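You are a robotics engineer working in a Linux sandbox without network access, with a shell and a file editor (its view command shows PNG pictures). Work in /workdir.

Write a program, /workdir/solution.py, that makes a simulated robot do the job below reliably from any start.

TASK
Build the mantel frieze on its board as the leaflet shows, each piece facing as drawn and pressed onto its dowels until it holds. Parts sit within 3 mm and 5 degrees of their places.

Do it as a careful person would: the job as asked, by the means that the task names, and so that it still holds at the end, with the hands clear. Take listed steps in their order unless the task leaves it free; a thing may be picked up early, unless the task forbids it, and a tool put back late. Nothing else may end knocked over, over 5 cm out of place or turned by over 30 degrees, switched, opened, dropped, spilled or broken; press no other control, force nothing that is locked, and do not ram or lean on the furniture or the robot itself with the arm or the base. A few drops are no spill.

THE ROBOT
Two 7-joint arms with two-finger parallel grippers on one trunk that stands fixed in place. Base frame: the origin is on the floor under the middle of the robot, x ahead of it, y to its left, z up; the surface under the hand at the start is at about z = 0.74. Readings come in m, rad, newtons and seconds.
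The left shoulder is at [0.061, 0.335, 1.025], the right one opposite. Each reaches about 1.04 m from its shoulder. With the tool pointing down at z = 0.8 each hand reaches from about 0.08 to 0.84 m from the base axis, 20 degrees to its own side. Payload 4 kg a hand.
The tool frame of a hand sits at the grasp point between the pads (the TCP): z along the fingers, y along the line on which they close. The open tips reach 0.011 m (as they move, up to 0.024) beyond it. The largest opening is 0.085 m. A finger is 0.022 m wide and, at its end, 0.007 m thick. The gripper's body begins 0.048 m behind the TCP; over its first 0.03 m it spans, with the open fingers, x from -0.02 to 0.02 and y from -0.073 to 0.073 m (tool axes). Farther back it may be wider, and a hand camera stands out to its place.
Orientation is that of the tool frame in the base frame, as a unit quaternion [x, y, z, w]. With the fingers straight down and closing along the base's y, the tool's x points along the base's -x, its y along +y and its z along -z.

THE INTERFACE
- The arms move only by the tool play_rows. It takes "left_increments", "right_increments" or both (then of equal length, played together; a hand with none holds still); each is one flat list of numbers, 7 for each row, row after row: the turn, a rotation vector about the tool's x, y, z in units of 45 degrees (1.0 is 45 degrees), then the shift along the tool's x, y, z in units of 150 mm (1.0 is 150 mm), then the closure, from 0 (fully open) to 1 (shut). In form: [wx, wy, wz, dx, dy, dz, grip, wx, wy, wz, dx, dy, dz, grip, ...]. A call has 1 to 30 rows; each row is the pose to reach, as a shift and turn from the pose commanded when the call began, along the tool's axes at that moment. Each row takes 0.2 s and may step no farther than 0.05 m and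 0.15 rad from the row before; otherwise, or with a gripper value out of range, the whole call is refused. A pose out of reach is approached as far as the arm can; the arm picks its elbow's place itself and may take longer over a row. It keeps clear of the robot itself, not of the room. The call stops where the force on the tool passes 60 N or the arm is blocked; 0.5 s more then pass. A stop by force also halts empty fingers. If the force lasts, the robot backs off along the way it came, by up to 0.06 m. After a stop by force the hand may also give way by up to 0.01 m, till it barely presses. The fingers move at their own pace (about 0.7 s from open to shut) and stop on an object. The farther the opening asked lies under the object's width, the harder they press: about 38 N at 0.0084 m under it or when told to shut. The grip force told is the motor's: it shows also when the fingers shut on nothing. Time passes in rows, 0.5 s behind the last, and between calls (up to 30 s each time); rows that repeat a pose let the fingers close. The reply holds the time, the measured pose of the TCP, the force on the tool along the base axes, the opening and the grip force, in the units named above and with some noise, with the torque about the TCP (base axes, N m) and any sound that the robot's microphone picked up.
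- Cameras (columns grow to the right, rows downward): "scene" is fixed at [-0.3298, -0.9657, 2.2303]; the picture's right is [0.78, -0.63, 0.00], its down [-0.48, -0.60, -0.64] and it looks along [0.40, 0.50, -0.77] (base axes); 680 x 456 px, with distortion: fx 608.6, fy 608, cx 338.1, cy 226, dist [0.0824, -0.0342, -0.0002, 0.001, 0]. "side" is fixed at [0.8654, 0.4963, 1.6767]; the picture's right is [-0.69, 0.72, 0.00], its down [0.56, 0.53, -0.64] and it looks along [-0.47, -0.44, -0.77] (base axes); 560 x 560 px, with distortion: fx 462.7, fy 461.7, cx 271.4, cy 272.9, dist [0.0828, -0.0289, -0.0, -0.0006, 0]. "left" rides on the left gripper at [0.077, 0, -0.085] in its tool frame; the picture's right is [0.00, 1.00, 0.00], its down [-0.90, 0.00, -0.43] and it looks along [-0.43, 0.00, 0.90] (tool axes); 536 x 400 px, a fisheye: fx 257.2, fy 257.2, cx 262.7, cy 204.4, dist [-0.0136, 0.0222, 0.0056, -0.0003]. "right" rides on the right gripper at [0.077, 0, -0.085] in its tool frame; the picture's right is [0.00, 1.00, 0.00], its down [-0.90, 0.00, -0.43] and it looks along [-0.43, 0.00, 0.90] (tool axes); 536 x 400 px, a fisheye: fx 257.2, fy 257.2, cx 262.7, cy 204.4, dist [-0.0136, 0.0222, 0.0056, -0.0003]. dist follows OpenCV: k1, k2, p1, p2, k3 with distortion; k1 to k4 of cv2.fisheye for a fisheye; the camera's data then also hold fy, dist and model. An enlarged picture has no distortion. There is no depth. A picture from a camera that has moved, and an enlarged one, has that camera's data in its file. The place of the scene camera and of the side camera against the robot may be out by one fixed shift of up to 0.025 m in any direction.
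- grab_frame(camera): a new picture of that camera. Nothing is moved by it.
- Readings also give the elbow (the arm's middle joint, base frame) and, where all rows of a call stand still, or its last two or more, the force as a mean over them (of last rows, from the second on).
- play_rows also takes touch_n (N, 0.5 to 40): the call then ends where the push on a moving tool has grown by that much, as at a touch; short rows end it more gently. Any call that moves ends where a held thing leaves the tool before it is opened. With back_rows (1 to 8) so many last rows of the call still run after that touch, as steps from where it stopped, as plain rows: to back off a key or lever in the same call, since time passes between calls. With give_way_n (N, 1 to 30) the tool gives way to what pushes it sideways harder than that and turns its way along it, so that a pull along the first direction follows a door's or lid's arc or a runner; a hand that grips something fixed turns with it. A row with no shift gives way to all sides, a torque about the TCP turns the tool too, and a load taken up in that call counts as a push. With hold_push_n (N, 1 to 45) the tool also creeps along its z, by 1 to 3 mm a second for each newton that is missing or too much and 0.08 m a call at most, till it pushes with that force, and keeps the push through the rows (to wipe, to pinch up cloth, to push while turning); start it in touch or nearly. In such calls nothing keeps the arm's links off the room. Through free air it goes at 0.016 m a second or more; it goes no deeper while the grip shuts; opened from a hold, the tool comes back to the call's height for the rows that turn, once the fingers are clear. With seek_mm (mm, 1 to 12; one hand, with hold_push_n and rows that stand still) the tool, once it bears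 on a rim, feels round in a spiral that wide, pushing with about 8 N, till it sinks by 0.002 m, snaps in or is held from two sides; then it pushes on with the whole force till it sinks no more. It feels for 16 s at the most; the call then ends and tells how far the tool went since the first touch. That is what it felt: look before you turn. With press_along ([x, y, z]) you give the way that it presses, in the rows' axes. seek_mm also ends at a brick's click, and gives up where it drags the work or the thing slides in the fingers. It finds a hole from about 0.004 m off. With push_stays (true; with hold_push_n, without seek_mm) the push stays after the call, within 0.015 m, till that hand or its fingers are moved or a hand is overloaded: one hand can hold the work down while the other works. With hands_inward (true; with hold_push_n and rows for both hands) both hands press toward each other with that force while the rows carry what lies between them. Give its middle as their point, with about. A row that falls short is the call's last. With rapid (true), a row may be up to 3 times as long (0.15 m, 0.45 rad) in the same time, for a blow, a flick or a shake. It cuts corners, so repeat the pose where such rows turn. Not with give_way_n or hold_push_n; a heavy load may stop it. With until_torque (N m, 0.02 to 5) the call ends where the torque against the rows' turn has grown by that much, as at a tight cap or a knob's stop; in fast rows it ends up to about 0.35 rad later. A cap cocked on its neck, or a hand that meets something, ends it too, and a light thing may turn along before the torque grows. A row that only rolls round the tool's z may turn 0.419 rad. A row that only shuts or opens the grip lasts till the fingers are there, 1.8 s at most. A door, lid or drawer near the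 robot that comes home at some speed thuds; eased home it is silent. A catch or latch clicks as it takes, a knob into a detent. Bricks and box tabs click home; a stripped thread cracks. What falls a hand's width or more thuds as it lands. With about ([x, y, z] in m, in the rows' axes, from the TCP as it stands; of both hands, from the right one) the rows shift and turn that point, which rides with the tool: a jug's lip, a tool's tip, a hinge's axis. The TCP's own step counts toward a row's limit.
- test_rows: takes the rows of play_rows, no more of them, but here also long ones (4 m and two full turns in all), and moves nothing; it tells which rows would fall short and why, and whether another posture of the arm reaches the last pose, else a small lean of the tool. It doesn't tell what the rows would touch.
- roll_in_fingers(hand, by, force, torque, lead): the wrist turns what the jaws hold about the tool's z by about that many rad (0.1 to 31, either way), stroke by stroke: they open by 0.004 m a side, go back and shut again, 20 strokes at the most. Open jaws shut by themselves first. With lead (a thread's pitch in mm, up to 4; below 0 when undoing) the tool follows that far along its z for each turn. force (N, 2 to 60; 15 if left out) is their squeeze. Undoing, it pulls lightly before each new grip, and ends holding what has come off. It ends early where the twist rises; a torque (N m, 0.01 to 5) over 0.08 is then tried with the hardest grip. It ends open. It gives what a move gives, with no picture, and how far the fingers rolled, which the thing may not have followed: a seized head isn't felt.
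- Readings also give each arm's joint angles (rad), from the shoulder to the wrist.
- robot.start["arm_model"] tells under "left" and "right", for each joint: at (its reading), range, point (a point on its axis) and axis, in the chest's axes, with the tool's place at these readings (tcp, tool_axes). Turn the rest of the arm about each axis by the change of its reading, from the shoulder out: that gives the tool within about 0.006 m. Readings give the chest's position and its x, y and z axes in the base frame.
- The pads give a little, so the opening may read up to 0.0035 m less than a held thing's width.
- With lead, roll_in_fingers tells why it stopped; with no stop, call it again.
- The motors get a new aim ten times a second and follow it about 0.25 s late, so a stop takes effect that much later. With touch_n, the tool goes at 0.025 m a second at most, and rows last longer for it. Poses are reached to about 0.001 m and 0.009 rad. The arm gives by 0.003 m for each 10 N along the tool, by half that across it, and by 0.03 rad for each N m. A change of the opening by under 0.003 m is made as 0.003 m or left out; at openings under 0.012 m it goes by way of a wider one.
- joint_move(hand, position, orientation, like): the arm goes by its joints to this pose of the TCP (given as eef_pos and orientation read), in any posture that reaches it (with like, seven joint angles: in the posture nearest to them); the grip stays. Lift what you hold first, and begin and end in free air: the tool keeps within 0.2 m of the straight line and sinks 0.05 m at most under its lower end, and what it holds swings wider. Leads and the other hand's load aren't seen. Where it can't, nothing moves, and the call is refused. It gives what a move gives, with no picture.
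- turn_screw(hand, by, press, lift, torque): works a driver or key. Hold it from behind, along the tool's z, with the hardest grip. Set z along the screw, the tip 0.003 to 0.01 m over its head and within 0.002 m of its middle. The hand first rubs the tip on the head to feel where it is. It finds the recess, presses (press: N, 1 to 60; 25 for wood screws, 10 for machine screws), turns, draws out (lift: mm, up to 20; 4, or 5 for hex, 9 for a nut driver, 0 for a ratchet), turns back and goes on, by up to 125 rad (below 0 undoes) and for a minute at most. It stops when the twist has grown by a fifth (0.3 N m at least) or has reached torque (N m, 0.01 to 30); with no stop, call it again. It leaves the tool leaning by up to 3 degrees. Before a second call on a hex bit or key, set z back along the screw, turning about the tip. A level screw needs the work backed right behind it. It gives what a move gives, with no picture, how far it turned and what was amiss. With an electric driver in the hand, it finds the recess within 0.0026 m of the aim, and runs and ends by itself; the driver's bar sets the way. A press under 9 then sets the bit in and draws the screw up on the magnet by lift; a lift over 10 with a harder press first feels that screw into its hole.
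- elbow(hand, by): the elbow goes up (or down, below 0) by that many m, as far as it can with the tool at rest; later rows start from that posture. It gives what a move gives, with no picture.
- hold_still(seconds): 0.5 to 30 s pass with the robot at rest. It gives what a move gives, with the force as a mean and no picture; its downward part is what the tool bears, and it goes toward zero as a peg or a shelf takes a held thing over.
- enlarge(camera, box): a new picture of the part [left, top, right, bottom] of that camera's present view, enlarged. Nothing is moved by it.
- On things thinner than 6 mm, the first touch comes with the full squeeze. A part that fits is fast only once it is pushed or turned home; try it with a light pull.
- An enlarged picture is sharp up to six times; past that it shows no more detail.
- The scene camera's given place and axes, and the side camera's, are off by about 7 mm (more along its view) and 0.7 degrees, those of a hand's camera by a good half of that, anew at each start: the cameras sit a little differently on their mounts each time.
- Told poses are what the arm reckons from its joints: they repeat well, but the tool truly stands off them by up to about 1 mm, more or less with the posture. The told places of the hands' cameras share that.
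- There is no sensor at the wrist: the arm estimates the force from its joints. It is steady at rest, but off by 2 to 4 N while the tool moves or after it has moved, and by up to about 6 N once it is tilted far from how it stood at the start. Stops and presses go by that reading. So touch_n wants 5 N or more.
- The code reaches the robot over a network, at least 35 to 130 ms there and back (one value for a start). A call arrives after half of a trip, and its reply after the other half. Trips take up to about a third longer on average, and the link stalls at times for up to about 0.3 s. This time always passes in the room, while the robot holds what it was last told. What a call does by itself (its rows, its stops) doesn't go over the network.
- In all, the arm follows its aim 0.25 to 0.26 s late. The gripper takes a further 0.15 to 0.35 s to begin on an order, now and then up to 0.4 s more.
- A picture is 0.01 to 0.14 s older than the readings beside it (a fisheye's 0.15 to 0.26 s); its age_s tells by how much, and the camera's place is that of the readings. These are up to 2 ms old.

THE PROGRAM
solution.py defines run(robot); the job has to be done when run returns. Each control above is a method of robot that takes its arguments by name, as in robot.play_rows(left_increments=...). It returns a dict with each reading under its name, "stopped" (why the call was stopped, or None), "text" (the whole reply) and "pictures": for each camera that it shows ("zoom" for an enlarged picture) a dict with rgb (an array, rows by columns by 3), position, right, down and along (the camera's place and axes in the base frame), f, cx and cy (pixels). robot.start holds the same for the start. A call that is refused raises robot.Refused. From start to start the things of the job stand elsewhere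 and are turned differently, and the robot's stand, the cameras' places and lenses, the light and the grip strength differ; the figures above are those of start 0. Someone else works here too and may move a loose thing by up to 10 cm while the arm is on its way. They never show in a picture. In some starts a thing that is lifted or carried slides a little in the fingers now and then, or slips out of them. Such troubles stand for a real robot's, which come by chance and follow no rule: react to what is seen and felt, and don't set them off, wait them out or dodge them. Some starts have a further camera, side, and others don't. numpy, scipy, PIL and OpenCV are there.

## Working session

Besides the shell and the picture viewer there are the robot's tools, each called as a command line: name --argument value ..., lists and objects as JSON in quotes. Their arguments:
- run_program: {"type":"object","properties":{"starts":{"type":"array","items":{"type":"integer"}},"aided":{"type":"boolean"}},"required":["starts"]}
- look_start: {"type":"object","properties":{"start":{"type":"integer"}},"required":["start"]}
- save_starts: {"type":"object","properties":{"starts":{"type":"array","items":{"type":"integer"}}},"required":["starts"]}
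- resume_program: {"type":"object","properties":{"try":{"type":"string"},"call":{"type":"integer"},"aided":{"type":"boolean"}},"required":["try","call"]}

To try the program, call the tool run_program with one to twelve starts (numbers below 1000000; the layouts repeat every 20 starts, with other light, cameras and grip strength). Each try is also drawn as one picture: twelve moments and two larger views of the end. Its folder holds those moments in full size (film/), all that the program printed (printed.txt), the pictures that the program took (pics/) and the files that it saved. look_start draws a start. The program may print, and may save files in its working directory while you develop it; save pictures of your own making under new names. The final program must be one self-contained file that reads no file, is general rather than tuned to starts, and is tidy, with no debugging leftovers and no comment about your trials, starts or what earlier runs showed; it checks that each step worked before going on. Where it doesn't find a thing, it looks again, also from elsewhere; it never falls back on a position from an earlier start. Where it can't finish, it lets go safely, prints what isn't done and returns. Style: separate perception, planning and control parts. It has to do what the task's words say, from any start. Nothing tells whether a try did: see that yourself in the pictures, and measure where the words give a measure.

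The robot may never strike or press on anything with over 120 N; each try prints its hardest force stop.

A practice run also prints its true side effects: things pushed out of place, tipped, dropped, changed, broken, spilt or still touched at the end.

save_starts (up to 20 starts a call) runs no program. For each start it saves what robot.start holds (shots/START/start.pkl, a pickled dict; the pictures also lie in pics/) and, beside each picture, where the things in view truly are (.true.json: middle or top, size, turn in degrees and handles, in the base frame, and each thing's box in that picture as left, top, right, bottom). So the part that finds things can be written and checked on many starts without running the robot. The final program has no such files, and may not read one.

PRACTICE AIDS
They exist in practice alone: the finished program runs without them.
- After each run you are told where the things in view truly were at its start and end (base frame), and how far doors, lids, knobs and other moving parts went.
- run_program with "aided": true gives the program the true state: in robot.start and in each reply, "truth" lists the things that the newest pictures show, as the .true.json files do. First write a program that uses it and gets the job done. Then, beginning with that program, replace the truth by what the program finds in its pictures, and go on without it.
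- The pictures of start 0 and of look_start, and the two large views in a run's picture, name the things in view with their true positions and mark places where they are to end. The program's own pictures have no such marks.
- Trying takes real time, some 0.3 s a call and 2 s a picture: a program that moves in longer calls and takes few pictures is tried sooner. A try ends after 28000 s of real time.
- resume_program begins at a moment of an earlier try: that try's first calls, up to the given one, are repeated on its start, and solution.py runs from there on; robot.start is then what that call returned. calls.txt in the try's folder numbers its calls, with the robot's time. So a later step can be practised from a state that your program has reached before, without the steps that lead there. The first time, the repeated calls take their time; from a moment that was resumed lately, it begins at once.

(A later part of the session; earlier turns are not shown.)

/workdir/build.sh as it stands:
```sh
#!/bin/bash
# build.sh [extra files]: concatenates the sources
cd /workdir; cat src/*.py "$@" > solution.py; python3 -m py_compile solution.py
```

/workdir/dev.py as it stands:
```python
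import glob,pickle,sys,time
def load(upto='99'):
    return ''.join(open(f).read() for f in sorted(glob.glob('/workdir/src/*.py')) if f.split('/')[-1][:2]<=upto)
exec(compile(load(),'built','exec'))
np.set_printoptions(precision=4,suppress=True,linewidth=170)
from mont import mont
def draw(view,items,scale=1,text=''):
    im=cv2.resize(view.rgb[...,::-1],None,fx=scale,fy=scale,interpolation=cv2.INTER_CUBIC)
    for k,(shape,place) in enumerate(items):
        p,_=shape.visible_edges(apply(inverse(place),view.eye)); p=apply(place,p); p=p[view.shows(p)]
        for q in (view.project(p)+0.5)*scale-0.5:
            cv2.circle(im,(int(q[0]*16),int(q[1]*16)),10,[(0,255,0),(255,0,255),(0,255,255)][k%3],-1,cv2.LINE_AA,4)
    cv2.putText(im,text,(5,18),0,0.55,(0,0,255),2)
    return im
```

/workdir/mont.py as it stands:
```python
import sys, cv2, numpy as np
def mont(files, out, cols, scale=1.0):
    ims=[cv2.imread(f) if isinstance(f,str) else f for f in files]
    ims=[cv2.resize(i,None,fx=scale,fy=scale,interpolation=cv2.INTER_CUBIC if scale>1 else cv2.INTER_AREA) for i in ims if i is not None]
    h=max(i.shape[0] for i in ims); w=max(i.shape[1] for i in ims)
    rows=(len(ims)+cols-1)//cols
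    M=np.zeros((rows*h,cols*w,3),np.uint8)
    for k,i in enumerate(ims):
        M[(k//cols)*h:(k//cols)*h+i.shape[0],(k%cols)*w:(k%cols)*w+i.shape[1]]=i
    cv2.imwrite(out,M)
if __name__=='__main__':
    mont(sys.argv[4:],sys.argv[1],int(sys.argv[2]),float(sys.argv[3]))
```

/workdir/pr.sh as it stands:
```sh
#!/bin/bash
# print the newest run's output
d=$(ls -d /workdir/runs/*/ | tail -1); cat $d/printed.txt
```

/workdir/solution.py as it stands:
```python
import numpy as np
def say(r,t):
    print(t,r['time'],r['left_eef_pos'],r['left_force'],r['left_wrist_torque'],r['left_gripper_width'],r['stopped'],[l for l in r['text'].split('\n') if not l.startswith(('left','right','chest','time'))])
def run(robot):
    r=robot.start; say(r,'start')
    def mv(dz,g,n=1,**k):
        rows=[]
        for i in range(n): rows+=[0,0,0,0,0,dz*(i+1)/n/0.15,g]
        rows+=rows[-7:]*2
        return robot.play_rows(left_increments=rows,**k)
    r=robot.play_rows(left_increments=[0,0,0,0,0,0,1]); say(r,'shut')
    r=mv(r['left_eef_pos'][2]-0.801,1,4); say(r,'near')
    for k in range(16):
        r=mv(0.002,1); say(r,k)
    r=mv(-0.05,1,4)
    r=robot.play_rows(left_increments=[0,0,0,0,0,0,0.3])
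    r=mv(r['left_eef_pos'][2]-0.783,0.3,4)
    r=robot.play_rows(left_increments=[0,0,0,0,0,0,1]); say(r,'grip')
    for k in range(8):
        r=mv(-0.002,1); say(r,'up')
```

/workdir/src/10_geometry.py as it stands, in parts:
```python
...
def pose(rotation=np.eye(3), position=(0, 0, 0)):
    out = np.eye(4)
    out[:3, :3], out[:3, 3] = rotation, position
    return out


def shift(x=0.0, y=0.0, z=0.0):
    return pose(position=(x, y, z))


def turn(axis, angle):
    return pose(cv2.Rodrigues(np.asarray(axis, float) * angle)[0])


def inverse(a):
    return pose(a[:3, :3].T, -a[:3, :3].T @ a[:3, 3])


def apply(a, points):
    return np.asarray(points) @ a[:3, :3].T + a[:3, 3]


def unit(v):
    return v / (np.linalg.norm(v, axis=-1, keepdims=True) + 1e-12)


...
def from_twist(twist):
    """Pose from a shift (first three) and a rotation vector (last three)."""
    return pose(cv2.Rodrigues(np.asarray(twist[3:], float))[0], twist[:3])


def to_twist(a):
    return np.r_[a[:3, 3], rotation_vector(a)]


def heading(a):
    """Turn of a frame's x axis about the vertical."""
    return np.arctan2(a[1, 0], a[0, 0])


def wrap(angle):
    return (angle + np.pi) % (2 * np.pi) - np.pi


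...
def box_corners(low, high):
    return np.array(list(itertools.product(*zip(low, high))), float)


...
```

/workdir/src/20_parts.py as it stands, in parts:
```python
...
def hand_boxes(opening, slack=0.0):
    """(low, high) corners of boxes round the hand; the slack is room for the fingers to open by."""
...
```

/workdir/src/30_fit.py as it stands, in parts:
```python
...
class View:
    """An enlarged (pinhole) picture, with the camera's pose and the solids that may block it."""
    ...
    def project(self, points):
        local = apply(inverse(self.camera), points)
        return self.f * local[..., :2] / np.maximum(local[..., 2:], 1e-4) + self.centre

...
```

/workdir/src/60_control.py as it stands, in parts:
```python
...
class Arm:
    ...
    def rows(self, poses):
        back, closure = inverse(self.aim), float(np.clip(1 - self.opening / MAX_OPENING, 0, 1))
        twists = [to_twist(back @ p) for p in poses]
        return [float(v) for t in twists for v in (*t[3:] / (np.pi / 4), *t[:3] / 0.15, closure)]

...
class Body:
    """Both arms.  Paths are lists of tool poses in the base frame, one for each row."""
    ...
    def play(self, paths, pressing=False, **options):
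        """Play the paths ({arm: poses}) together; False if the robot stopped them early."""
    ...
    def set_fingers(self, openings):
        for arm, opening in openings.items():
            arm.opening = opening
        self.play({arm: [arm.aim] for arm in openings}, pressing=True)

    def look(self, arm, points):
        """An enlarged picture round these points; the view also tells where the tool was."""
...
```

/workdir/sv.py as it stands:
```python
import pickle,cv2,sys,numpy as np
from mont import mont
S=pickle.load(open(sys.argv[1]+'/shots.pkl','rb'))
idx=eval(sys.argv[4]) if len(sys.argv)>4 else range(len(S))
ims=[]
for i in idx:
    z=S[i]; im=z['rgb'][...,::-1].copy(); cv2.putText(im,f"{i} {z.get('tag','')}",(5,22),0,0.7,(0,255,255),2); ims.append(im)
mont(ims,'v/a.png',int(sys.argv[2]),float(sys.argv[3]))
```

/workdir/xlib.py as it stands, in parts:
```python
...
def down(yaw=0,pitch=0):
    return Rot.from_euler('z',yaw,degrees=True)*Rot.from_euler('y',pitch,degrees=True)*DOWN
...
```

```bash
cd /workdir && grep -o "heard[^']*'" runs/009_start1/printed.txt | head; grep -n "^26 \|^22 \|^30 " runs/009_start1/printed.txt | cut -c100-400
cat > src/40_reach.py <<'EOF'
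# ======================================================================================
# Planning, part 1: what an arm can reach, and paths
# ======================================================================================

HAND_DOWN = turn(EY, np.pi)


def hand_pose(position, yaw=0.0, pitch=0.0):
    """Tool pointing down, turned by yaw; a positive pitch swings the camera's side down."""
    return shift(*position) @ turn(EZ, yaw) @ turn(EY, -pitch) @ HAND_DOWN


def straight(start, goal, step, count=None, turn_step=0.12):
    twist = to_twist(inverse(start) @ goal)
    count = count or int(np.ceil(max(np.linalg.norm(twist[:3]) / step,
                                     np.linalg.norm(twist[3:]) / turn_step, 0.5)))
    return [start @ from_twist(twist * (k + 1) / count) for k in range(count)]


def swing_and_spin(tool):
    """A tool's attitude as a spin about the vertical, followed by a swing away from it."""
    axis = np.cross(-EZ, tool[:3, 2])
    swing = unit(axis) * np.arctan2(np.linalg.norm(axis), -tool[2, 2])
    return swing, heading(from_twist(np.r_[0, 0, 0, -swing]) @ tool @ HAND_DOWN)


class Reach:
    """The arm as shoulder, elbow and wrist, with the elbow up and a little outward."""

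    SPAN = (0.27, 0.727)
    BEND = 1.95
    ROLL = 3.2      # a little past the joint's stop: the elbow makes up for that

    def __init__(self, model, start):
        axes, origin = np.array(start["chest axes"]), np.array(start["chest position"])
        points = np.array(model["point"]) @ axes + origin
        tcp = np.array(model["tcp"]) @ axes + origin
        self.shoulder, self.side = points[1], np.sign(points[1, 1])
        self.upper, self.fore = np.linalg.norm(points[[3, 5]] - points[[1, 3]], axis=1)
        self.hand = np.linalg.norm(tcp - points[5])
        tool = pose((np.array(model["tool_axes"]) @ axes).T, tcp)
        self.roll_sign = np.sign(np.array(model["axis"][6]) @ axes @ tool[:3, 2])
        self.roll_zero = 0.0
        self.roll_zero = model["at"][6] - self._roll(tool, unit(points[5] - points[3]))

    def wrist(self, tools):
        return tools[..., :3, 3] - self.hand * tools[..., :3, 2]

    def _roll(self, tools, forearm):
        across, along = (tools[..., :3, 1] * forearm).sum(-1), (tools[..., :3, 0] * forearm).sum(-1)
        return wrap(self.roll_zero - self.roll_sign * np.arctan2(across, along))

    def posture(self, tools):
        """Span from shoulder to wrist; the wrist's bend, its part that folds the way the elbow
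        does, and its roll."""
        line = self.wrist(tools) - self.shoulder
        span = np.linalg.norm(line, axis=-1, keepdims=True)
        line = line / span
        foot = np.clip((self.upper ** 2 - self.fore ** 2 + span ** 2) / (2 * span), 0, self.upper)
        outward = self.side * unit(np.cross(EZ, line))
        raised = unit(self.side * np.cross(line, outward) + 0.25 * outward)
        forearm = unit((span - foot) * line - np.sqrt(self.upper ** 2 - foot ** 2) * raised)
        bend = np.arccos(np.clip((forearm * tools[..., :3, 2]).sum(-1), -1, 1))
        fold = (np.cross(forearm, tools[..., :3, 2]) * np.cross(raised, line)).sum(-1)
        return span[..., 0], bend, fold, self._roll(tools, forearm)

    def strain(self, tools):
        """Zero for easy poses, growing toward the arm's limits, infinite beyond them."""
        span, bend, fold, roll = self.posture(tools)
        near_limits = (np.maximum(span - 0.69, 0) / 0.04 + np.maximum(0.33 - span, 0) / 0.06
                       + np.maximum(np.abs(roll) - 2.85, 0) / 0.4 + np.maximum(0.45 - fold, 0) / 0.3)
        possible = (span > self.SPAN[0]) & (span < self.SPAN[1]) & (bend < self.BEND) & (fold > 0.15)
        return np.where(possible, near_limits, np.inf)

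    def pulled_in(self, tool):
        """The pose, shifted level toward or away from the shoulder as far as the span demands."""
        line = self.wrist(tool) - self.shoulder
        limits = np.sqrt(np.maximum(np.square(self.SPAN) - line[2] ** 2, 0))
        flat = np.linalg.norm(line[:2])
        return shift(*line[:2] * (np.clip(flat, *limits) / flat - 1)) @ tool

    def sweeps(self, start, goal, roll):
        """Ways from pose to pose, spinning one way round or the other; the best comes first."""
        (swing0, spin0), (swing1, spin1) = swing_and_spin(start), swing_and_spin(goal)
        ways = []
        for spin in wrap(spin1 - spin0) + 2 * np.pi * np.array([0, -1, 1]):
            length = max((abs(spin) + np.linalg.norm(swing1 - swing0)) / 0.12,
                         np.linalg.norm(goal[:3, 3] - start[:3, 3]) / 0.035)
            tools = np.array([shift(*start[:3, 3] * (1 - share) + goal[:3, 3] * share)
                              @ from_twist(np.r_[0, 0, 0, swing0 * (1 - share) + swing1 * share])
                              @ turn(EZ, spin0 + spin * share) @ HAND_DOWN
                              for share in np.linspace(0, 1, int(length) + 2)])
            rolls = np.unwrap(np.r_[roll, self.posture(tools)[3]])
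            ways.append((max(abs(rolls[-1]), self.ROLL), abs(spin), list(tools)))
        return [way[2] for way in sorted(ways, key=lambda way: way[:2])[:2]]


EOF
cat > xl3.py <<'EOF'
import pickle,time
np.set_printoptions(precision=4,suppress=True,linewidth=170)
SHOTS=[]
def keep(v,tag,**k):
    SHOTS.append(dict(rgb=v.rgb,f=v.f,cx=v.centre[0],cy=v.centre[1],camera=v.camera,tool=v.tool,tag=tag,**k)); return v
def tw(T): return (to_twist(T)*[1e3,1e3,1e3,57.3,57.3,57.3]).round(2)
def goto(body,arm,T):
    way=arm.reach.sweeps(arm.aim,T,arm.joints[6])[0]
    path=[arm.reach.pulled_in(t) for t in way[1:]]+[T]*2
    r=body.robot.test_rows(**{arm.name+'_increments':arm.rows([path[i] for i in np.linspace(0,len(path)-1,min(30,len(path))).round().astype(int)])})['text']
    ok=body.play({arm:path})
    print(arm.name,len(path),ok,T[:3,3],'miss',tw(inverse(T)@arm.pose),arm.joints,np.array(arm.reach.posture(T)),r[:300] if 'fall short' in r else '')
def cam_at(arm,p,yaw,pitch):
    T=hand_pose((0,0,0),yaw,pitch); T[:3,3]=np.array(p)-(T@arm.mount)[:3,3]; return T
def wide(body,arm): return body.look(arm,apply(arm.pose@arm.mount,box_corners((-.75,-1.0,1),(.75,.55,1))))
EOF
cat > e7.py <<'EOF'
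def run(robot):
    body=Body(robot); L,R=body.arms
    for arm in (R,L): goto(body,arm,hand_pose((0.32,0.58*arm.side,1.02),np.pi))
    for arm in (L,R):
        for x,y in ((.37,.47),(.68,.47),(.68,.13),(.37,.13)):
            goto(body,arm,cam_at(arm,(x,y*arm.side,1.16),np.pi,-10*DEG))
            keep(wide(body,arm),f'{arm.name} {x} {y}',arm=arm.name,width=arm.width)
        goto(body,arm,hand_pose((0.32,0.58*arm.side,1.02),np.pi))
    pickle.dump(SHOTS,open('shots.pkl','wb'))
EOF
./build.sh xl3.py e7.py
```

```text
heard'
 0.0479 None ['stopped', 'text', 'time', "left joints allow a turn about the tool's z of", 'chest position', 'chest axes', 'pictures']
0.0479 None ['stopped', 'text', 'time', "left joints allow a turn about the tool's z of", 'chest position', 'chest axes', 'heard', 'pictures']
 0.0479 None ['stopped', 'text', 'time', "left joints allow a turn about the tool's z of", 'chest position', 'chest axes', 'pictures']
```

run_program --starts '[0]'

```text
start 0: the program ran to its end; ended at 43 s after 34 calls; force stops 0; side effects: none; picture: runs/011_start0/film.png
truly, at the start (base frame, m): grooved block middle [0.431, 0.452, 0.748], turned 136.0 degrees; grooved block middle [0.504, 0.3, 0.748], turned -140.0 degrees; grooved block middle [0.604, 0.337, 0.748], turned 129.0 degrees; grooved block middle [0.641, 0.247, 0.748], turned 71.0 degrees; round rosette middle [0.4, 0.275, 0.747], turned -64.0 degrees; round rosette middle [0.327, 0.229, 0.747], turned 8.0 degrees; round rosette middle [0.354, 0.353, 0.747], turned -95.0 degrees; dark flat band middle [0.314, -0.102, 0.751], turned -86.0 degrees; toothed strip middle [0.403, -0.549, 0.748], turned -167.0 degrees; toothed strip middle [0.606, -0.428, 0.748], turned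 157.0 degrees; toothed strip middle [0.514, -0.381, 0.748], turned 69.0 degrees; toothed strip middle [0.509, -0.468, 0.748], turned 102.0 degrees; rounded moulding middle [0.364, -0.044, 0.753], turned -89.0 degrees; tall block middle [0.71, -0.381, 0.747], turned 68.0 degrees; tall block middle [0.415, -0.344, 0.747], turned 162.0 degrees; tall block middle [0.403, -0.448, 0.747], turned -140.0 degrees
truly, at the end (base frame, m): grooved block middle [0.431, 0.452, 0.748], turned 136.0 degrees; grooved block middle [0.504, 0.3, 0.748], turned -140.0 degrees; grooved block middle [0.604, 0.337, 0.748], turned 129.0 degrees; grooved block middle [0.641, 0.247, 0.748], turned 71.0 degrees; round rosette middle [0.4, 0.275, 0.747], turned -64.0 degrees; round rosette middle [0.327, 0.229, 0.747], turned 8.0 degrees; round rosette middle [0.354, 0.353, 0.747], turned -95.0 degrees; dark flat band middle [0.314, -0.102, 0.751], turned -86.0 degrees; toothed strip middle [0.403, -0.549, 0.748], turned -167.0 degrees; toothed strip middle [0.606, -0.428, 0.748], turned 157.0 degrees; toothed strip middle [0.514, -0.381, 0.748], turned 69.0 degrees; toothed strip middle [0.509, -0.468, 0.748], turned 102.0 degrees; rounded moulding middle [0.364, -0.044, 0.753], turned -89.0 degrees; tall block middle [0.71, -0.381, 0.747], turned 68.0 degrees; tall block middle [0.415, -0.344, 0.747], turned 162.0 degrees; tall block middle [0.403, -0.448, 0.747], turned -140.0 degrees
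right 29 True [ 0.32 -0.58  1.02] miss [ 1.1  -0.4   0.    0.34 -0.11 -0.34] [-1.414  0.244 -0.798  1.747  0.182  1.232  0.574] [0.4721 1.231  0.9244 0.5412] 
left 29 True [0.32 0.58 1.02] miss [ 0.6   0.    0.6   0.11 -0.34  0.23] [-0.559  0.159  0.243  1.777 -0.035  1.213  0.813] [0.4688 1.2292 0.924  0.5499] 
left 6 True [0.3091 0.4701 1.0636] miss [-0.55 -0.2  -0.44  0.01 -0.24 -0.11] [-0.461 -0.161  0.136  1.96  -0.079  1.201  0.62 ] [0.417  1.1952 0.9278 0.4136] 
left 11 True [0.6191 0.4701 1.0636] miss [ 0.56  0.2  -0.45  0.02  0.1  -0.23] [-0.253  0.524  0.037  1.112 -0.07   1.337  0.291] [0.625  1.3421 0.9575 0.1369] 
left 12 True [0.6191 0.1301 1.0636] miss [-0.52 -0.1  -0.03  0.02  0.1  -0.23] [ 0.379  0.572  0.007  1.031  0.063  1.374 -0.384] [ 0.6438  1.4057  0.9439 -0.5088] 
left 11 True [0.3091 0.1301 1.0636] miss [-0.1  -1.1  -0.16  0.21  0.1   0.25] [ 0.628 -0.058 -0.152  1.874  0.124  1.204 -0.813] [ 0.4448  1.2562  0.9035 -1.0608] 
left 15 True [0.32 0.58 1.02] miss [ 0.3  -1.1   0.4   0.    0.    0.34] [-0.019  0.202  0.911  1.794 -0.171  1.225  0.983] [0.4688 1.2292 0.924  0.5499] 
right 6 True [ 0.3103 -0.47    1.0641] miss [ 0.6  -0.32 -0.22 -0.09 -0.02 -0.24] [-1.564 -0.204 -0.74   1.937 -0.279  1.246  0.904] [0.4207 1.1932 0.9268 0.401 ] 
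right 11 True [ 0.6203 -0.47    1.0641] miss [-0.1   0.48  0.88 -0.09 -0.13 -0.24] [-0.649  0.641 -0.794  1.086  0.45   1.4   -0.03 ] [0.6303 1.3539 0.96   0.1358] 
right 12 True [ 0.6203 -0.13    1.0641] miss [ 1.4   0.08  0.43 -0.22 -0.02 -0.13] [ 0.045  0.684 -0.75   0.99   0.555  1.475 -0.654] [ 0.6483  1.4161  0.9458 -0.5023] 
right 11 True [ 0.3103 -0.13    1.0641] miss [ 0.05 -0.92  0.6   0.22 -0.13  0.13] [-0.178 -0.059 -0.894  1.852  0.07   1.196 -0.742] [ 0.4471  1.2542  0.9032 -1.0456] 
right 15 True [ 0.32 -0.58  1.02] miss [-1.3  -0.5   0.    0.    0.    0.11] [-0.625  0.152  0.169  1.78  -0.026  1.21   0.799] [0.4721 1.231  0.9244 0.5412]
```

```bash
cd /workdir && ./pr.sh | cut -c1-400 | head -40; python3 sv.py $(ls -d runs/*/ | tail -1) 4 0.75
```

```text
right 29 True [ 0.32 -0.58  1.02] miss [ 1.1  -0.4   0.    0.34 -0.11 -0.34] [-1.414  0.244 -0.798  1.747  0.182  1.232  0.574] [0.4721 1.231  0.9244 0.5412] 
left 29 True [0.32 0.58 1.02] miss [ 0.6   0.    0.6   0.11 -0.34  0.23] [-0.559  0.159  0.243  1.777 -0.035  1.213  0.813] [0.4688 1.2292 0.924  0.5499] 
left 6 True [0.3091 0.4701 1.0636] miss [-0.55 -0.2  -0.44  0.01 -0.24 -0.11] [-0.461 -0.161  0.136  1.96  -0.079  1.201  0.62 ] [0.417  1.1952 0.9278 0.4136] 
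left 11 True [0.6191 0.4701 1.0636] miss [ 0.56  0.2  -0.45  0.02  0.1  -0.23] [-0.253  0.524  0.037  1.112 -0.07   1.337  0.291] [0.625  1.3421 0.9575 0.1369] 
left 12 True [0.6191 0.1301 1.0636] miss [-0.52 -0.1  -0.03  0.02  0.1  -0.23] [ 0.379  0.572  0.007  1.031  0.063  1.374 -0.384] [ 0.6438  1.4057  0.9439 -0.5088] 
left 11 True [0.3091 0.1301 1.0636] miss [-0.1  -1.1  -0.16  0.21  0.1   0.25] [ 0.628 -0.058 -0.152  1.874  0.124  1.204 -0.813] [ 0.4448  1.2562  0.9035 -1.0608] 
left 15 True [0.32 0.58 1.02] miss [ 0.3  -1.1   0.4   0.    0.    0.34] [-0.019  0.202  0.911  1.794 -0.171  1.225  0.983] [0.4688 1.2292 0.924  0.5499] 
right 6 True [ 0.3103 -0.47    1.0641] miss [ 0.6  -0.32 -0.22 -0.09 -0.02 -0.24] [-1.564 -0.204 -0.74   1.937 -0.279  1.246  0.904] [0.4207 1.1932 0.9268 0.401 ] 
right 11 True [ 0.6203 -0.47    1.0641] miss [-0.1   0.48  0.88 -0.09 -0.13 -0.24] [-0.649  0.641 -0.794  1.086  0.45   1.4   -0.03 ] [0.6303 1.3539 0.96   0.1358] 
right 12 True [ 0.6203 -0.13    1.0641] miss [ 1.4   0.08  0.43 -0.22 -0.02 -0.13] [ 0.045  0.684 -0.75   0.99   0.555  1.475 -0.654] [ 0.6483  1.4161  0.9458 -0.5023] 
right 11 True [ 0.3103 -0.13    1.0641] miss [ 0.05 -0.92  0.6   0.22 -0.13  0.13] [-0.178 -0.059 -0.894  1.852  0.07   1.196 -0.742] [ 0.4471  1.2542  0.9032 -1.0456] 
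right 15 True [ 0.32 -0.58  1.02] miss [-1.3  -0.5   0.    0.    0.    0.11] [-0.625  0.152  0.169  1.78  -0.026  1.21   0.799] [0.4721 1.231  0.9244 0.5412] 
```

View /workdir/v/a.png

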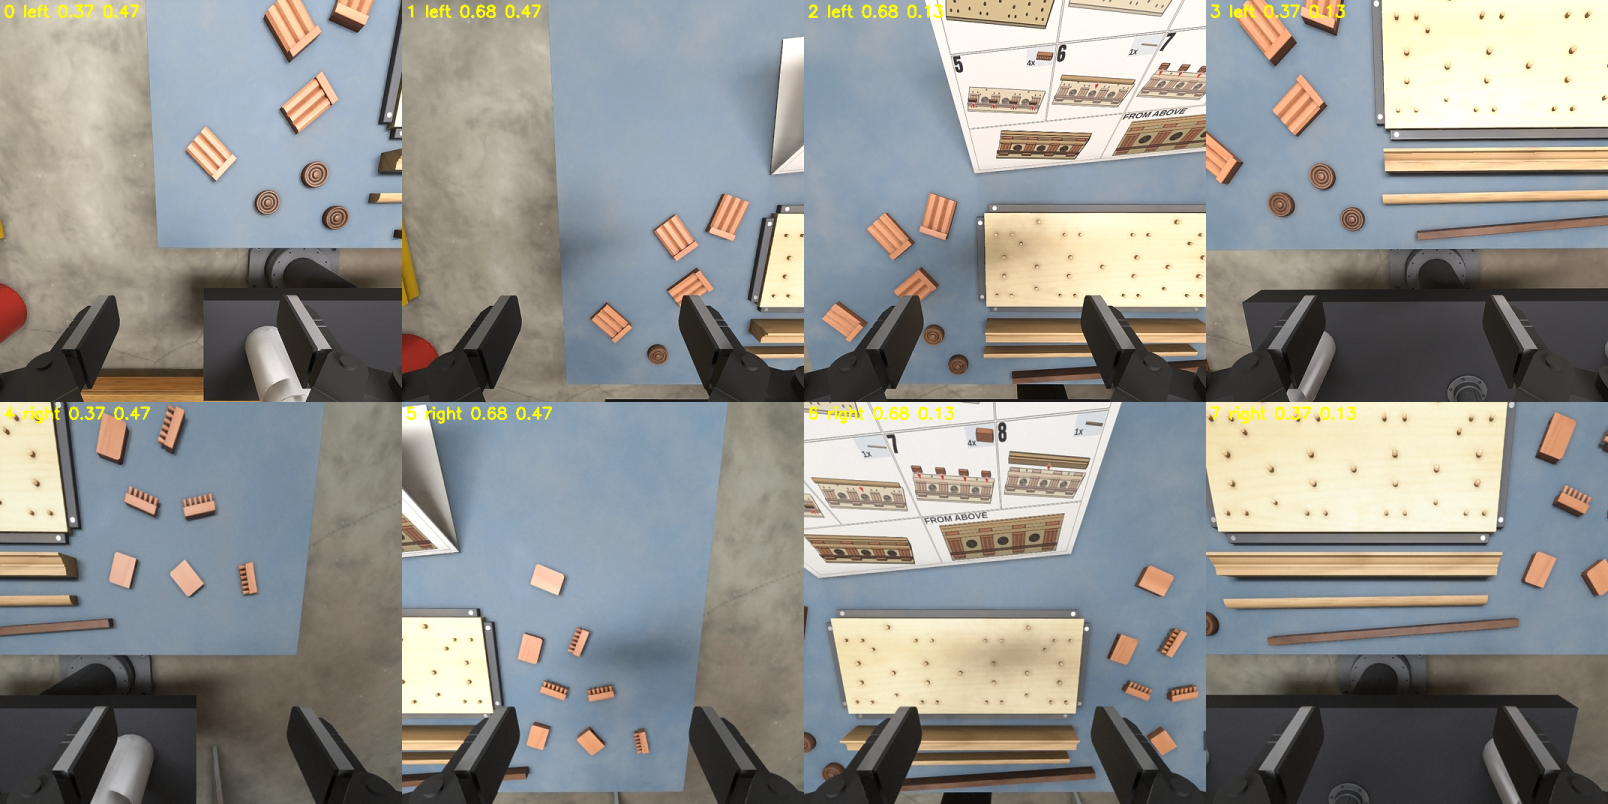

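```bash
cd /workdir && cat > e8.py <<'EOF'
def run(robot):
    body=Body(robot); L,R=body.arms
    goto(body,R,hand_pose((0.45,-0.25,1.02),-np.pi/2,60*DEG))
    for yaw,op in ((0,0.0853),(90,0.0853),(90,0.056),(90,0.02),(90,0.0),(180,0.0)):
        goto(body,L,hand_pose((0.45,0.15,0.93),yaw*DEG)); body.set_fingers({L:op})
        keep(body.look(R,apply(L.pose,box_corners((-.11,-.11,-.2),(.11,.11,.03)))),f'{yaw} {op}',other=L.pose,width=L.width)
        if op in(0.0853,) and yaw==0: keep(body.look(R,apply(L.pose,box_corners((-.15,-.15,-.45),(.15,.15,.03)))),f'{yaw} {op}',other=L.pose,width=L.width)
    pickle.dump(SHOTS,open('shots.pkl','wb'))
    for rv in (3,5,7):
        print(robot.test_rows(left_increments=[0,0,-rv,0,0,0,1])['text'][:400])
        print(robot.test_rows(left_increments=[0,0,rv,0,0,0,1])['text'][:400])
EOF
./build.sh xl3.py e8.py
cat > hv.py <<'EOF'
from dev import *
S=pickle.load(open(sys.argv[1]+'/shots.pkl','rb')); ims=[]
for i in eval(sys.argv[2]):
    z=S[i]; v=View(z,z['camera']); s=1.5
    im=cv2.resize((255*(z['rgb'][...,::-1]/255.)**0.6).astype(np.uint8),None,fx=s,fy=s,interpolation=cv2.INTER_CUBIC)
    for lo,hi in hand_boxes(z['width']):
        c=box_corners(lo,hi); p=(v.project(apply(z['other'],c))+.5)*s-.5
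        for a in range(8):
            for b in (1,2,4):
                if not a&b: cv2.line(im,tuple(p[a].astype(int)),tuple(p[a|b].astype(int)),(0,255,0),1,cv2.LINE_AA)
    ims.append(im)
mont(ims,'v/a.png',2,1)
EOF
```

```text
(no output)
```

run_program --starts '[0]'

```text
start 0: the program ran to its end; ended at 27 s after 34 calls; force stops 0; side effects: none; picture: runs/012_start0/film.png
truly, at the start (base frame, m): grooved block middle [0.431, 0.452, 0.748], turned 136.0 degrees; grooved block middle [0.504, 0.3, 0.748], turned -140.0 degrees; grooved block middle [0.604, 0.337, 0.748], turned 129.0 degrees; grooved block middle [0.641, 0.247, 0.748], turned 71.0 degrees; round rosette middle [0.4, 0.275, 0.747], turned -64.0 degrees; round rosette middle [0.327, 0.229, 0.747], turned 8.0 degrees; round rosette middle [0.354, 0.353, 0.747], turned -95.0 degrees; dark flat band middle [0.314, -0.102, 0.751], turned -86.0 degrees; toothed strip middle [0.403, -0.549, 0.748], turned -167.0 degrees; toothed strip middle [0.606, -0.428, 0.748], turned 157.0 degrees; toothed strip middle [0.514, -0.381, 0.748], turned 69.0 degrees; toothed strip middle [0.509, -0.468, 0.748], turned 102.0 degrees; rounded moulding middle [0.364, -0.044, 0.753], turned -89.0 degrees; tall block middle [0.71, -0.381, 0.747], turned 68.0 degrees; tall block middle [0.415, -0.344, 0.747], turned 162.0 degrees; tall block middle [0.403, -0.448, 0.747], turned -140.0 degrees
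truly, at the end (base frame, m): grooved block middle [0.431, 0.452, 0.748], turned 136.0 degrees; grooved block middle [0.504, 0.3, 0.748], turned -140.0 degrees; grooved block middle [0.604, 0.337, 0.748], turned 129.0 degrees; grooved block middle [0.641, 0.247, 0.748], turned 71.0 degrees; round rosette middle [0.4, 0.275, 0.747], turned -64.0 degrees; round rosette middle [0.327, 0.229, 0.747], turned 8.0 degrees; round rosette middle [0.354, 0.353, 0.747], turned -95.0 degrees; dark flat band middle [0.314, -0.102, 0.751], turned -86.0 degrees; toothed strip middle [0.403, -0.549, 0.748], turned -167.0 degrees; toothed strip middle [0.606, -0.428, 0.748], turned 157.0 degrees; toothed strip middle [0.514, -0.381, 0.748], turned 69.0 degrees; toothed strip middle [0.509, -0.468, 0.748], turned 102.0 degrees; rounded moulding middle [0.364, -0.044, 0.753], turned -89.0 degrees; tall block middle [0.71, -0.381, 0.747], turned 68.0 degrees; tall block middle [0.415, -0.344, 0.747], turned 162.0 degrees; tall block middle [0.403, -0.448, 0.747], turned -140.0 degrees
right 24 True [ 0.45 -0.25  1.02] miss [-0.65  0.4   0.32  0.06  1.14 -1.35] [ 0.506  0.702 -0.365  1.485  0.834  1.883  0.574] [0.5489 1.9036 0.6295 0.5629] 
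left 7 True [0.45 0.15 0.93] miss [0.1 0.2 0.2 0.  0.  0. ] [ 0.077  0.459 -0.503  1.73   0.253  1.018  2.471] [0.4814 1.0211 0.8246 2.4704] 
left 16 True [0.45 0.15 0.93] miss [ 0.6   0.    0.2  -0.08 -0.08 -0.16] [ 0.332  0.417 -0.14   1.735  0.068  0.998  1.073] [0.4814 1.0211 0.8246 0.8996] 
left 3 True [0.45 0.15 0.93] miss [ 0.5   0.    0.2  -0.08 -0.08 -0.16] [ 0.332  0.417 -0.14   1.735  0.068  0.998  1.073] [0.4814 1.0211 0.8246 0.8996] 
left 3 True [0.45 0.15 0.93] miss [-0.2  -0.8   0.3  -0.08 -0.08 -0.16] [ 0.328  0.417 -0.14   1.735  0.068  0.998  1.075] [0.4814 1.0211 0.8246 0.8996] 
left 3 True [0.45 0.15 0.93] miss [-0.7  -0.2  -0.3   0.16  0.16 -0.08] [ 0.326  0.41  -0.141  1.744  0.066  0.988  1.079] [0.4814 1.0211 0.8246 0.8996] 
left 16 True [0.45 0.15 0.93] miss [ 0.1   0.   -0.2  -0.11 -0.11  0.34] [ 0.599  0.408  0.237  1.749 -0.113  0.998 -0.311] [ 0.4814  1.0211  0.8246 -0.6712] 
every row is in reach
every row is in reach
left hand would fall short: row 1 (row 1: joint 6, 7 at its end (1 is at the shoulder); short by 0.001 m and 0.105 rad; another posture of the arm reaches the last pose)
every row is in reach
left hand would fall short: row 1 (row 1: joint 6, 7 at its end (1 is at the shoulder); short by 0.002 m and 1.658 rad; another posture of the arm reaches the last pose)
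left hand would fall short: row 1 (row 1: joint 6, 7 at its end (1 is at the shoulder); short by 0.001 m and 0.82 rad; another posture of the arm reaches the last pose)
```

```bash
cd /workdir && python3 hv.py $(ls -d runs/*/ | tail -1) "[0,1,3,5]"
```

```text
(no output)
```

View /workdir/v/a.png

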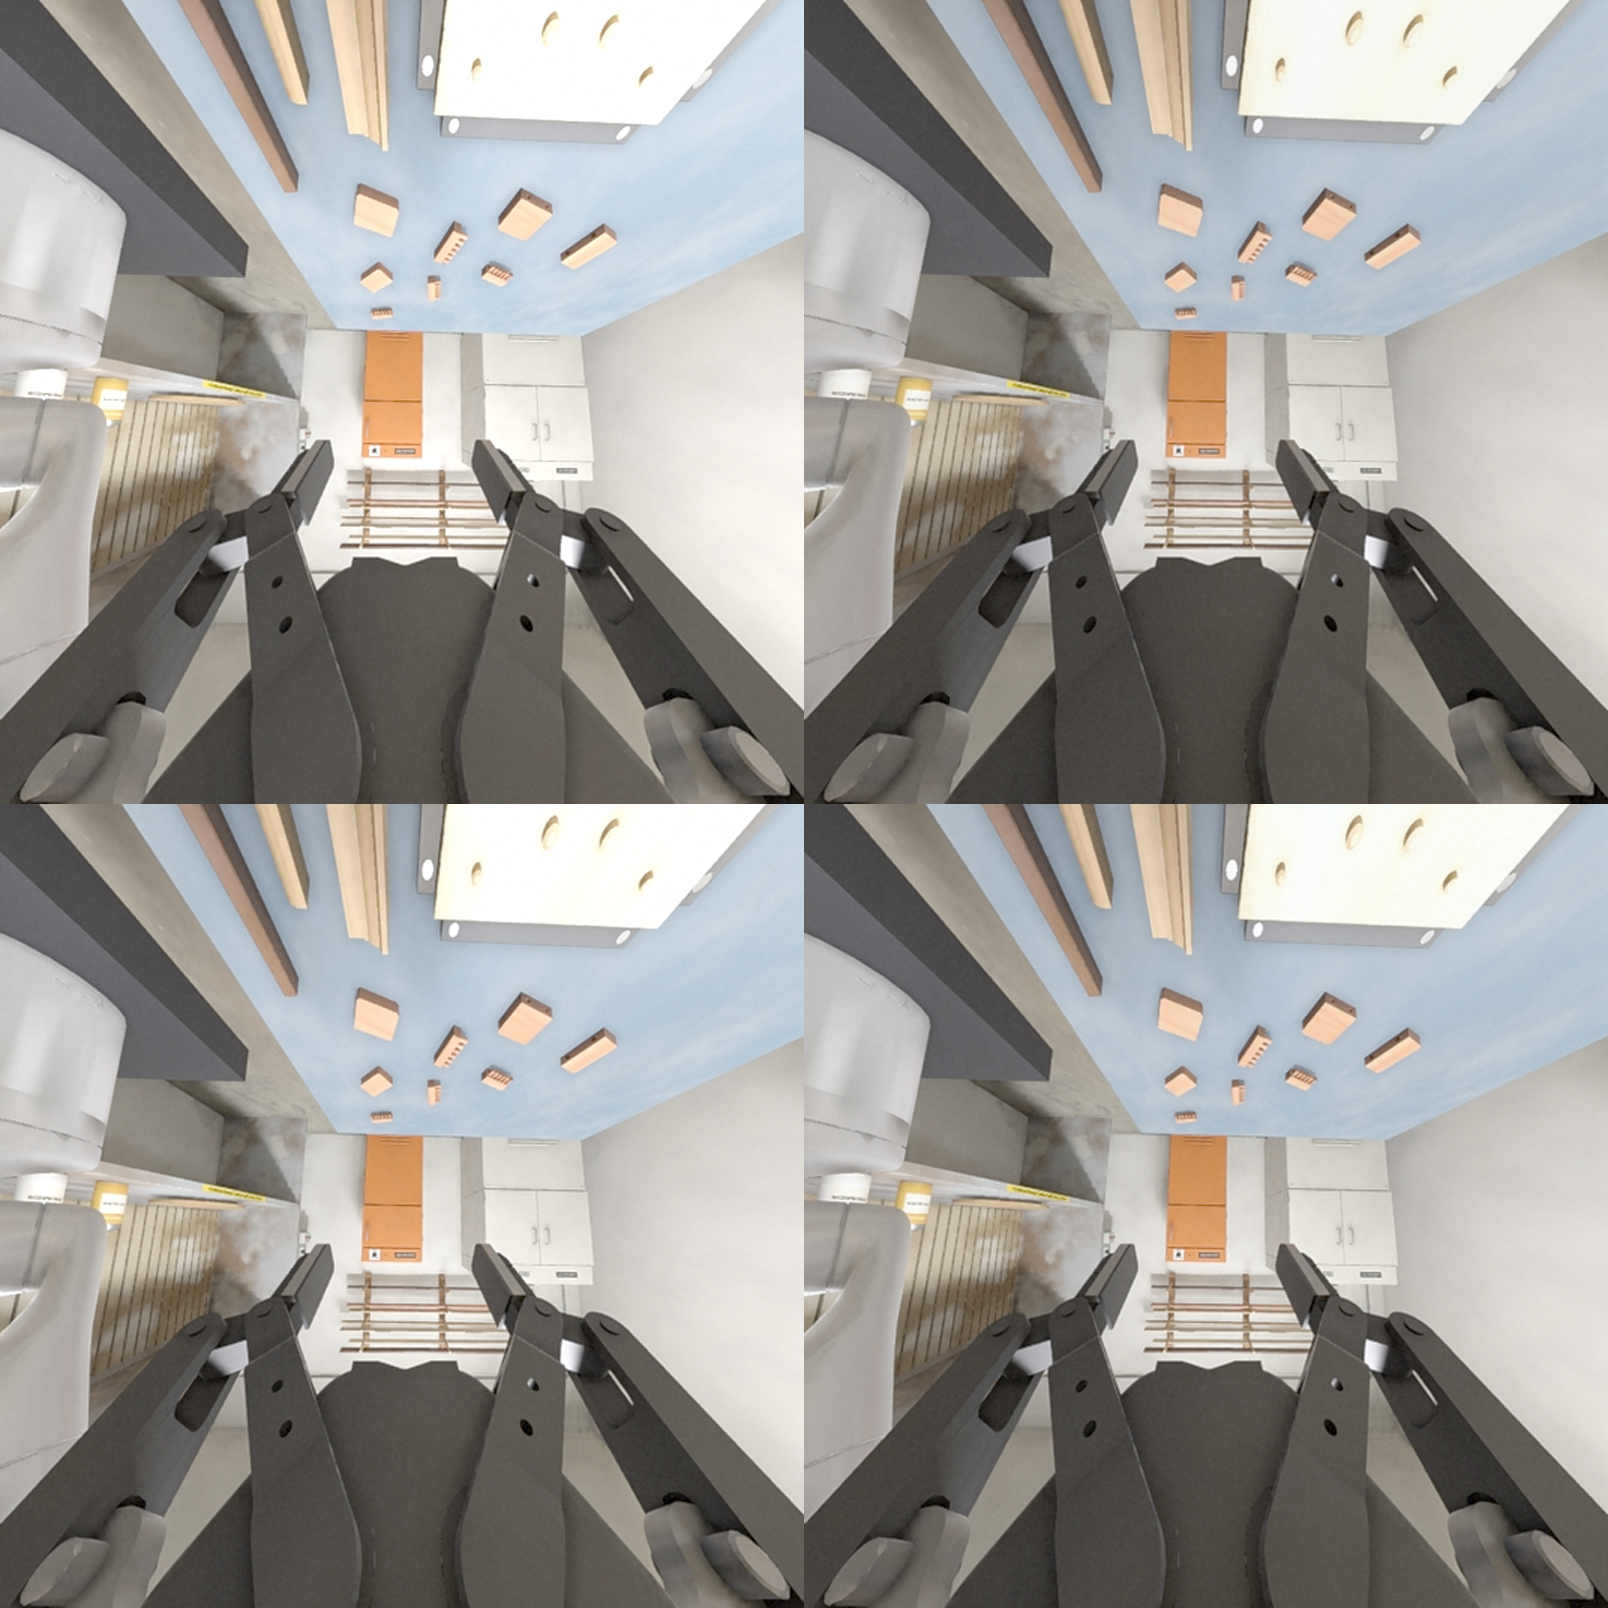

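```bash
cd /workdir && sed -i 's|-0.25,1.02),-np.pi/2,60|-0.25,1.02),np.pi/2,60|; /for rv in/,$d' e8.py && sed -i 's/s=1.5/s=1.2/' hv.py && sed -i 's/; print(arm.name,len/; 0 and print(arm.name,len/' xl3.py && ./build.sh xl3.py e8.py
```

```text
(no output)
```

run_program --starts '[0]'

```text
start 0: the program ran to its end; ended at 32 s after 29 calls; force stops 0; side effects: none; picture: runs/013_start0/film.png
truly, at the start (base frame, m): grooved block middle [0.431, 0.452, 0.748], turned 136.0 degrees; grooved block middle [0.504, 0.3, 0.748], turned -140.0 degrees; grooved block middle [0.604, 0.337, 0.748], turned 129.0 degrees; grooved block middle [0.641, 0.247, 0.748], turned 71.0 degrees; round rosette middle [0.4, 0.275, 0.747], turned -64.0 degrees; round rosette middle [0.327, 0.229, 0.747], turned 8.0 degrees; round rosette middle [0.354, 0.353, 0.747], turned -95.0 degrees; dark flat band middle [0.314, -0.102, 0.751], turned -86.0 degrees; toothed strip middle [0.403, -0.549, 0.748], turned -167.0 degrees; toothed strip middle [0.606, -0.428, 0.748], turned 157.0 degrees; toothed strip middle [0.514, -0.381, 0.748], turned 69.0 degrees; toothed strip middle [0.509, -0.468, 0.748], turned 102.0 degrees; rounded moulding middle [0.364, -0.044, 0.753], turned -89.0 degrees; tall block middle [0.71, -0.381, 0.747], turned 68.0 degrees; tall block middle [0.415, -0.344, 0.747], turned 162.0 degrees; tall block middle [0.403, -0.448, 0.747], turned -140.0 degrees
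truly, at the end (base frame, m): grooved block middle [0.431, 0.452, 0.748], turned 136.0 degrees; grooved block middle [0.504, 0.3, 0.748], turned -140.0 degrees; grooved block middle [0.604, 0.337, 0.748], turned 129.0 degrees; grooved block middle [0.641, 0.247, 0.748], turned 71.0 degrees; round rosette middle [0.4, 0.275, 0.747], turned -64.0 degrees; round rosette middle [0.327, 0.229, 0.747], turned 8.0 degrees; round rosette middle [0.354, 0.353, 0.747], turned -95.0 degrees; dark flat band middle [0.314, -0.102, 0.751], turned -86.0 degrees; toothed strip middle [0.403, -0.549, 0.748], turned -167.0 degrees; toothed strip middle [0.606, -0.428, 0.748], turned 157.0 degrees; toothed strip middle [0.514, -0.381, 0.748], turned 69.0 degrees; toothed strip middle [0.509, -0.468, 0.748], turned 102.0 degrees; rounded moulding middle [0.364, -0.044, 0.753], turned -89.0 degrees; tall block middle [0.71, -0.381, 0.747], turned 68.0 degrees; tall block middle [0.415, -0.344, 0.747], turned 162.0 degrees; tall block middle [0.403, -0.448, 0.747], turned -140.0 degrees
right 50 True [ 0.45 -0.25  1.02] miss [-0.1  -0.6   0.17 -0.25  0.02  0.05] [-0.799  0.578 -0.515  1.803 -0.73   1.318 -0.89 ] [ 0.4598  1.3302  0.698  -0.8488] right hand would fall short: row 20, 21, 22, 23, 24, 25, 26, 27, 28, 29, 30 (row 20: joint 6, 7 at its end (1 is at the shoulder); short by 0.001 m and 1.553 rad; another posture of the arm reaches the last pose)
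left 7 True [0.45 0.15 0.93] miss [-0.1  0.5 -0.1  0.   0.   0. ] [ 0.077  0.459 -0.503  1.73   0.253  1.018  2.471] [0.4814 1.0211 0.8246 2.4704] 
left 16 True [0.45 0.15 0.93] miss [ 0.1  -0.2   0.3  -0.08 -0.08 -0.08] [ 0.332  0.415 -0.14   1.735  0.068  0.998  1.073] [0.4814 1.0211 0.8246 0.8996] 
left 3 True [0.45 0.15 0.93] miss [ 0.1  -0.3   0.2  -0.08 -0.08 -0.08] [ 0.33   0.415 -0.14   1.735  0.068  0.998  1.073] [0.4814 1.0211 0.8246 0.8996] 
left 3 True [0.45 0.15 0.93] miss [ 0.1  -0.3   0.2  -0.08 -0.08 -0.08] [ 0.33   0.415 -0.14   1.735  0.068  0.998  1.073] [0.4814 1.0211 0.8246 0.8996] 
left 3 True [0.45 0.15 0.93] miss [-0.1   0.2   0.4   0.16  0.   -0.08] [ 0.328  0.412 -0.141  1.74   0.068  0.991  1.075] [0.4814 1.0211 0.8246 0.8996] 
left 16 True [0.45 0.15 0.93] miss [-0.4   0.2  -0.3  -0.23  0.    0.34] [ 0.595  0.405  0.234  1.752 -0.113  0.995 -0.312] [ 0.4814  1.0211  0.8246 -0.6712]
```

```bash
cd /workdir && python3 hv.py $(ls -d runs/*/ | tail -1) "[0,1,3,5]"
```

```text
(no output)
```

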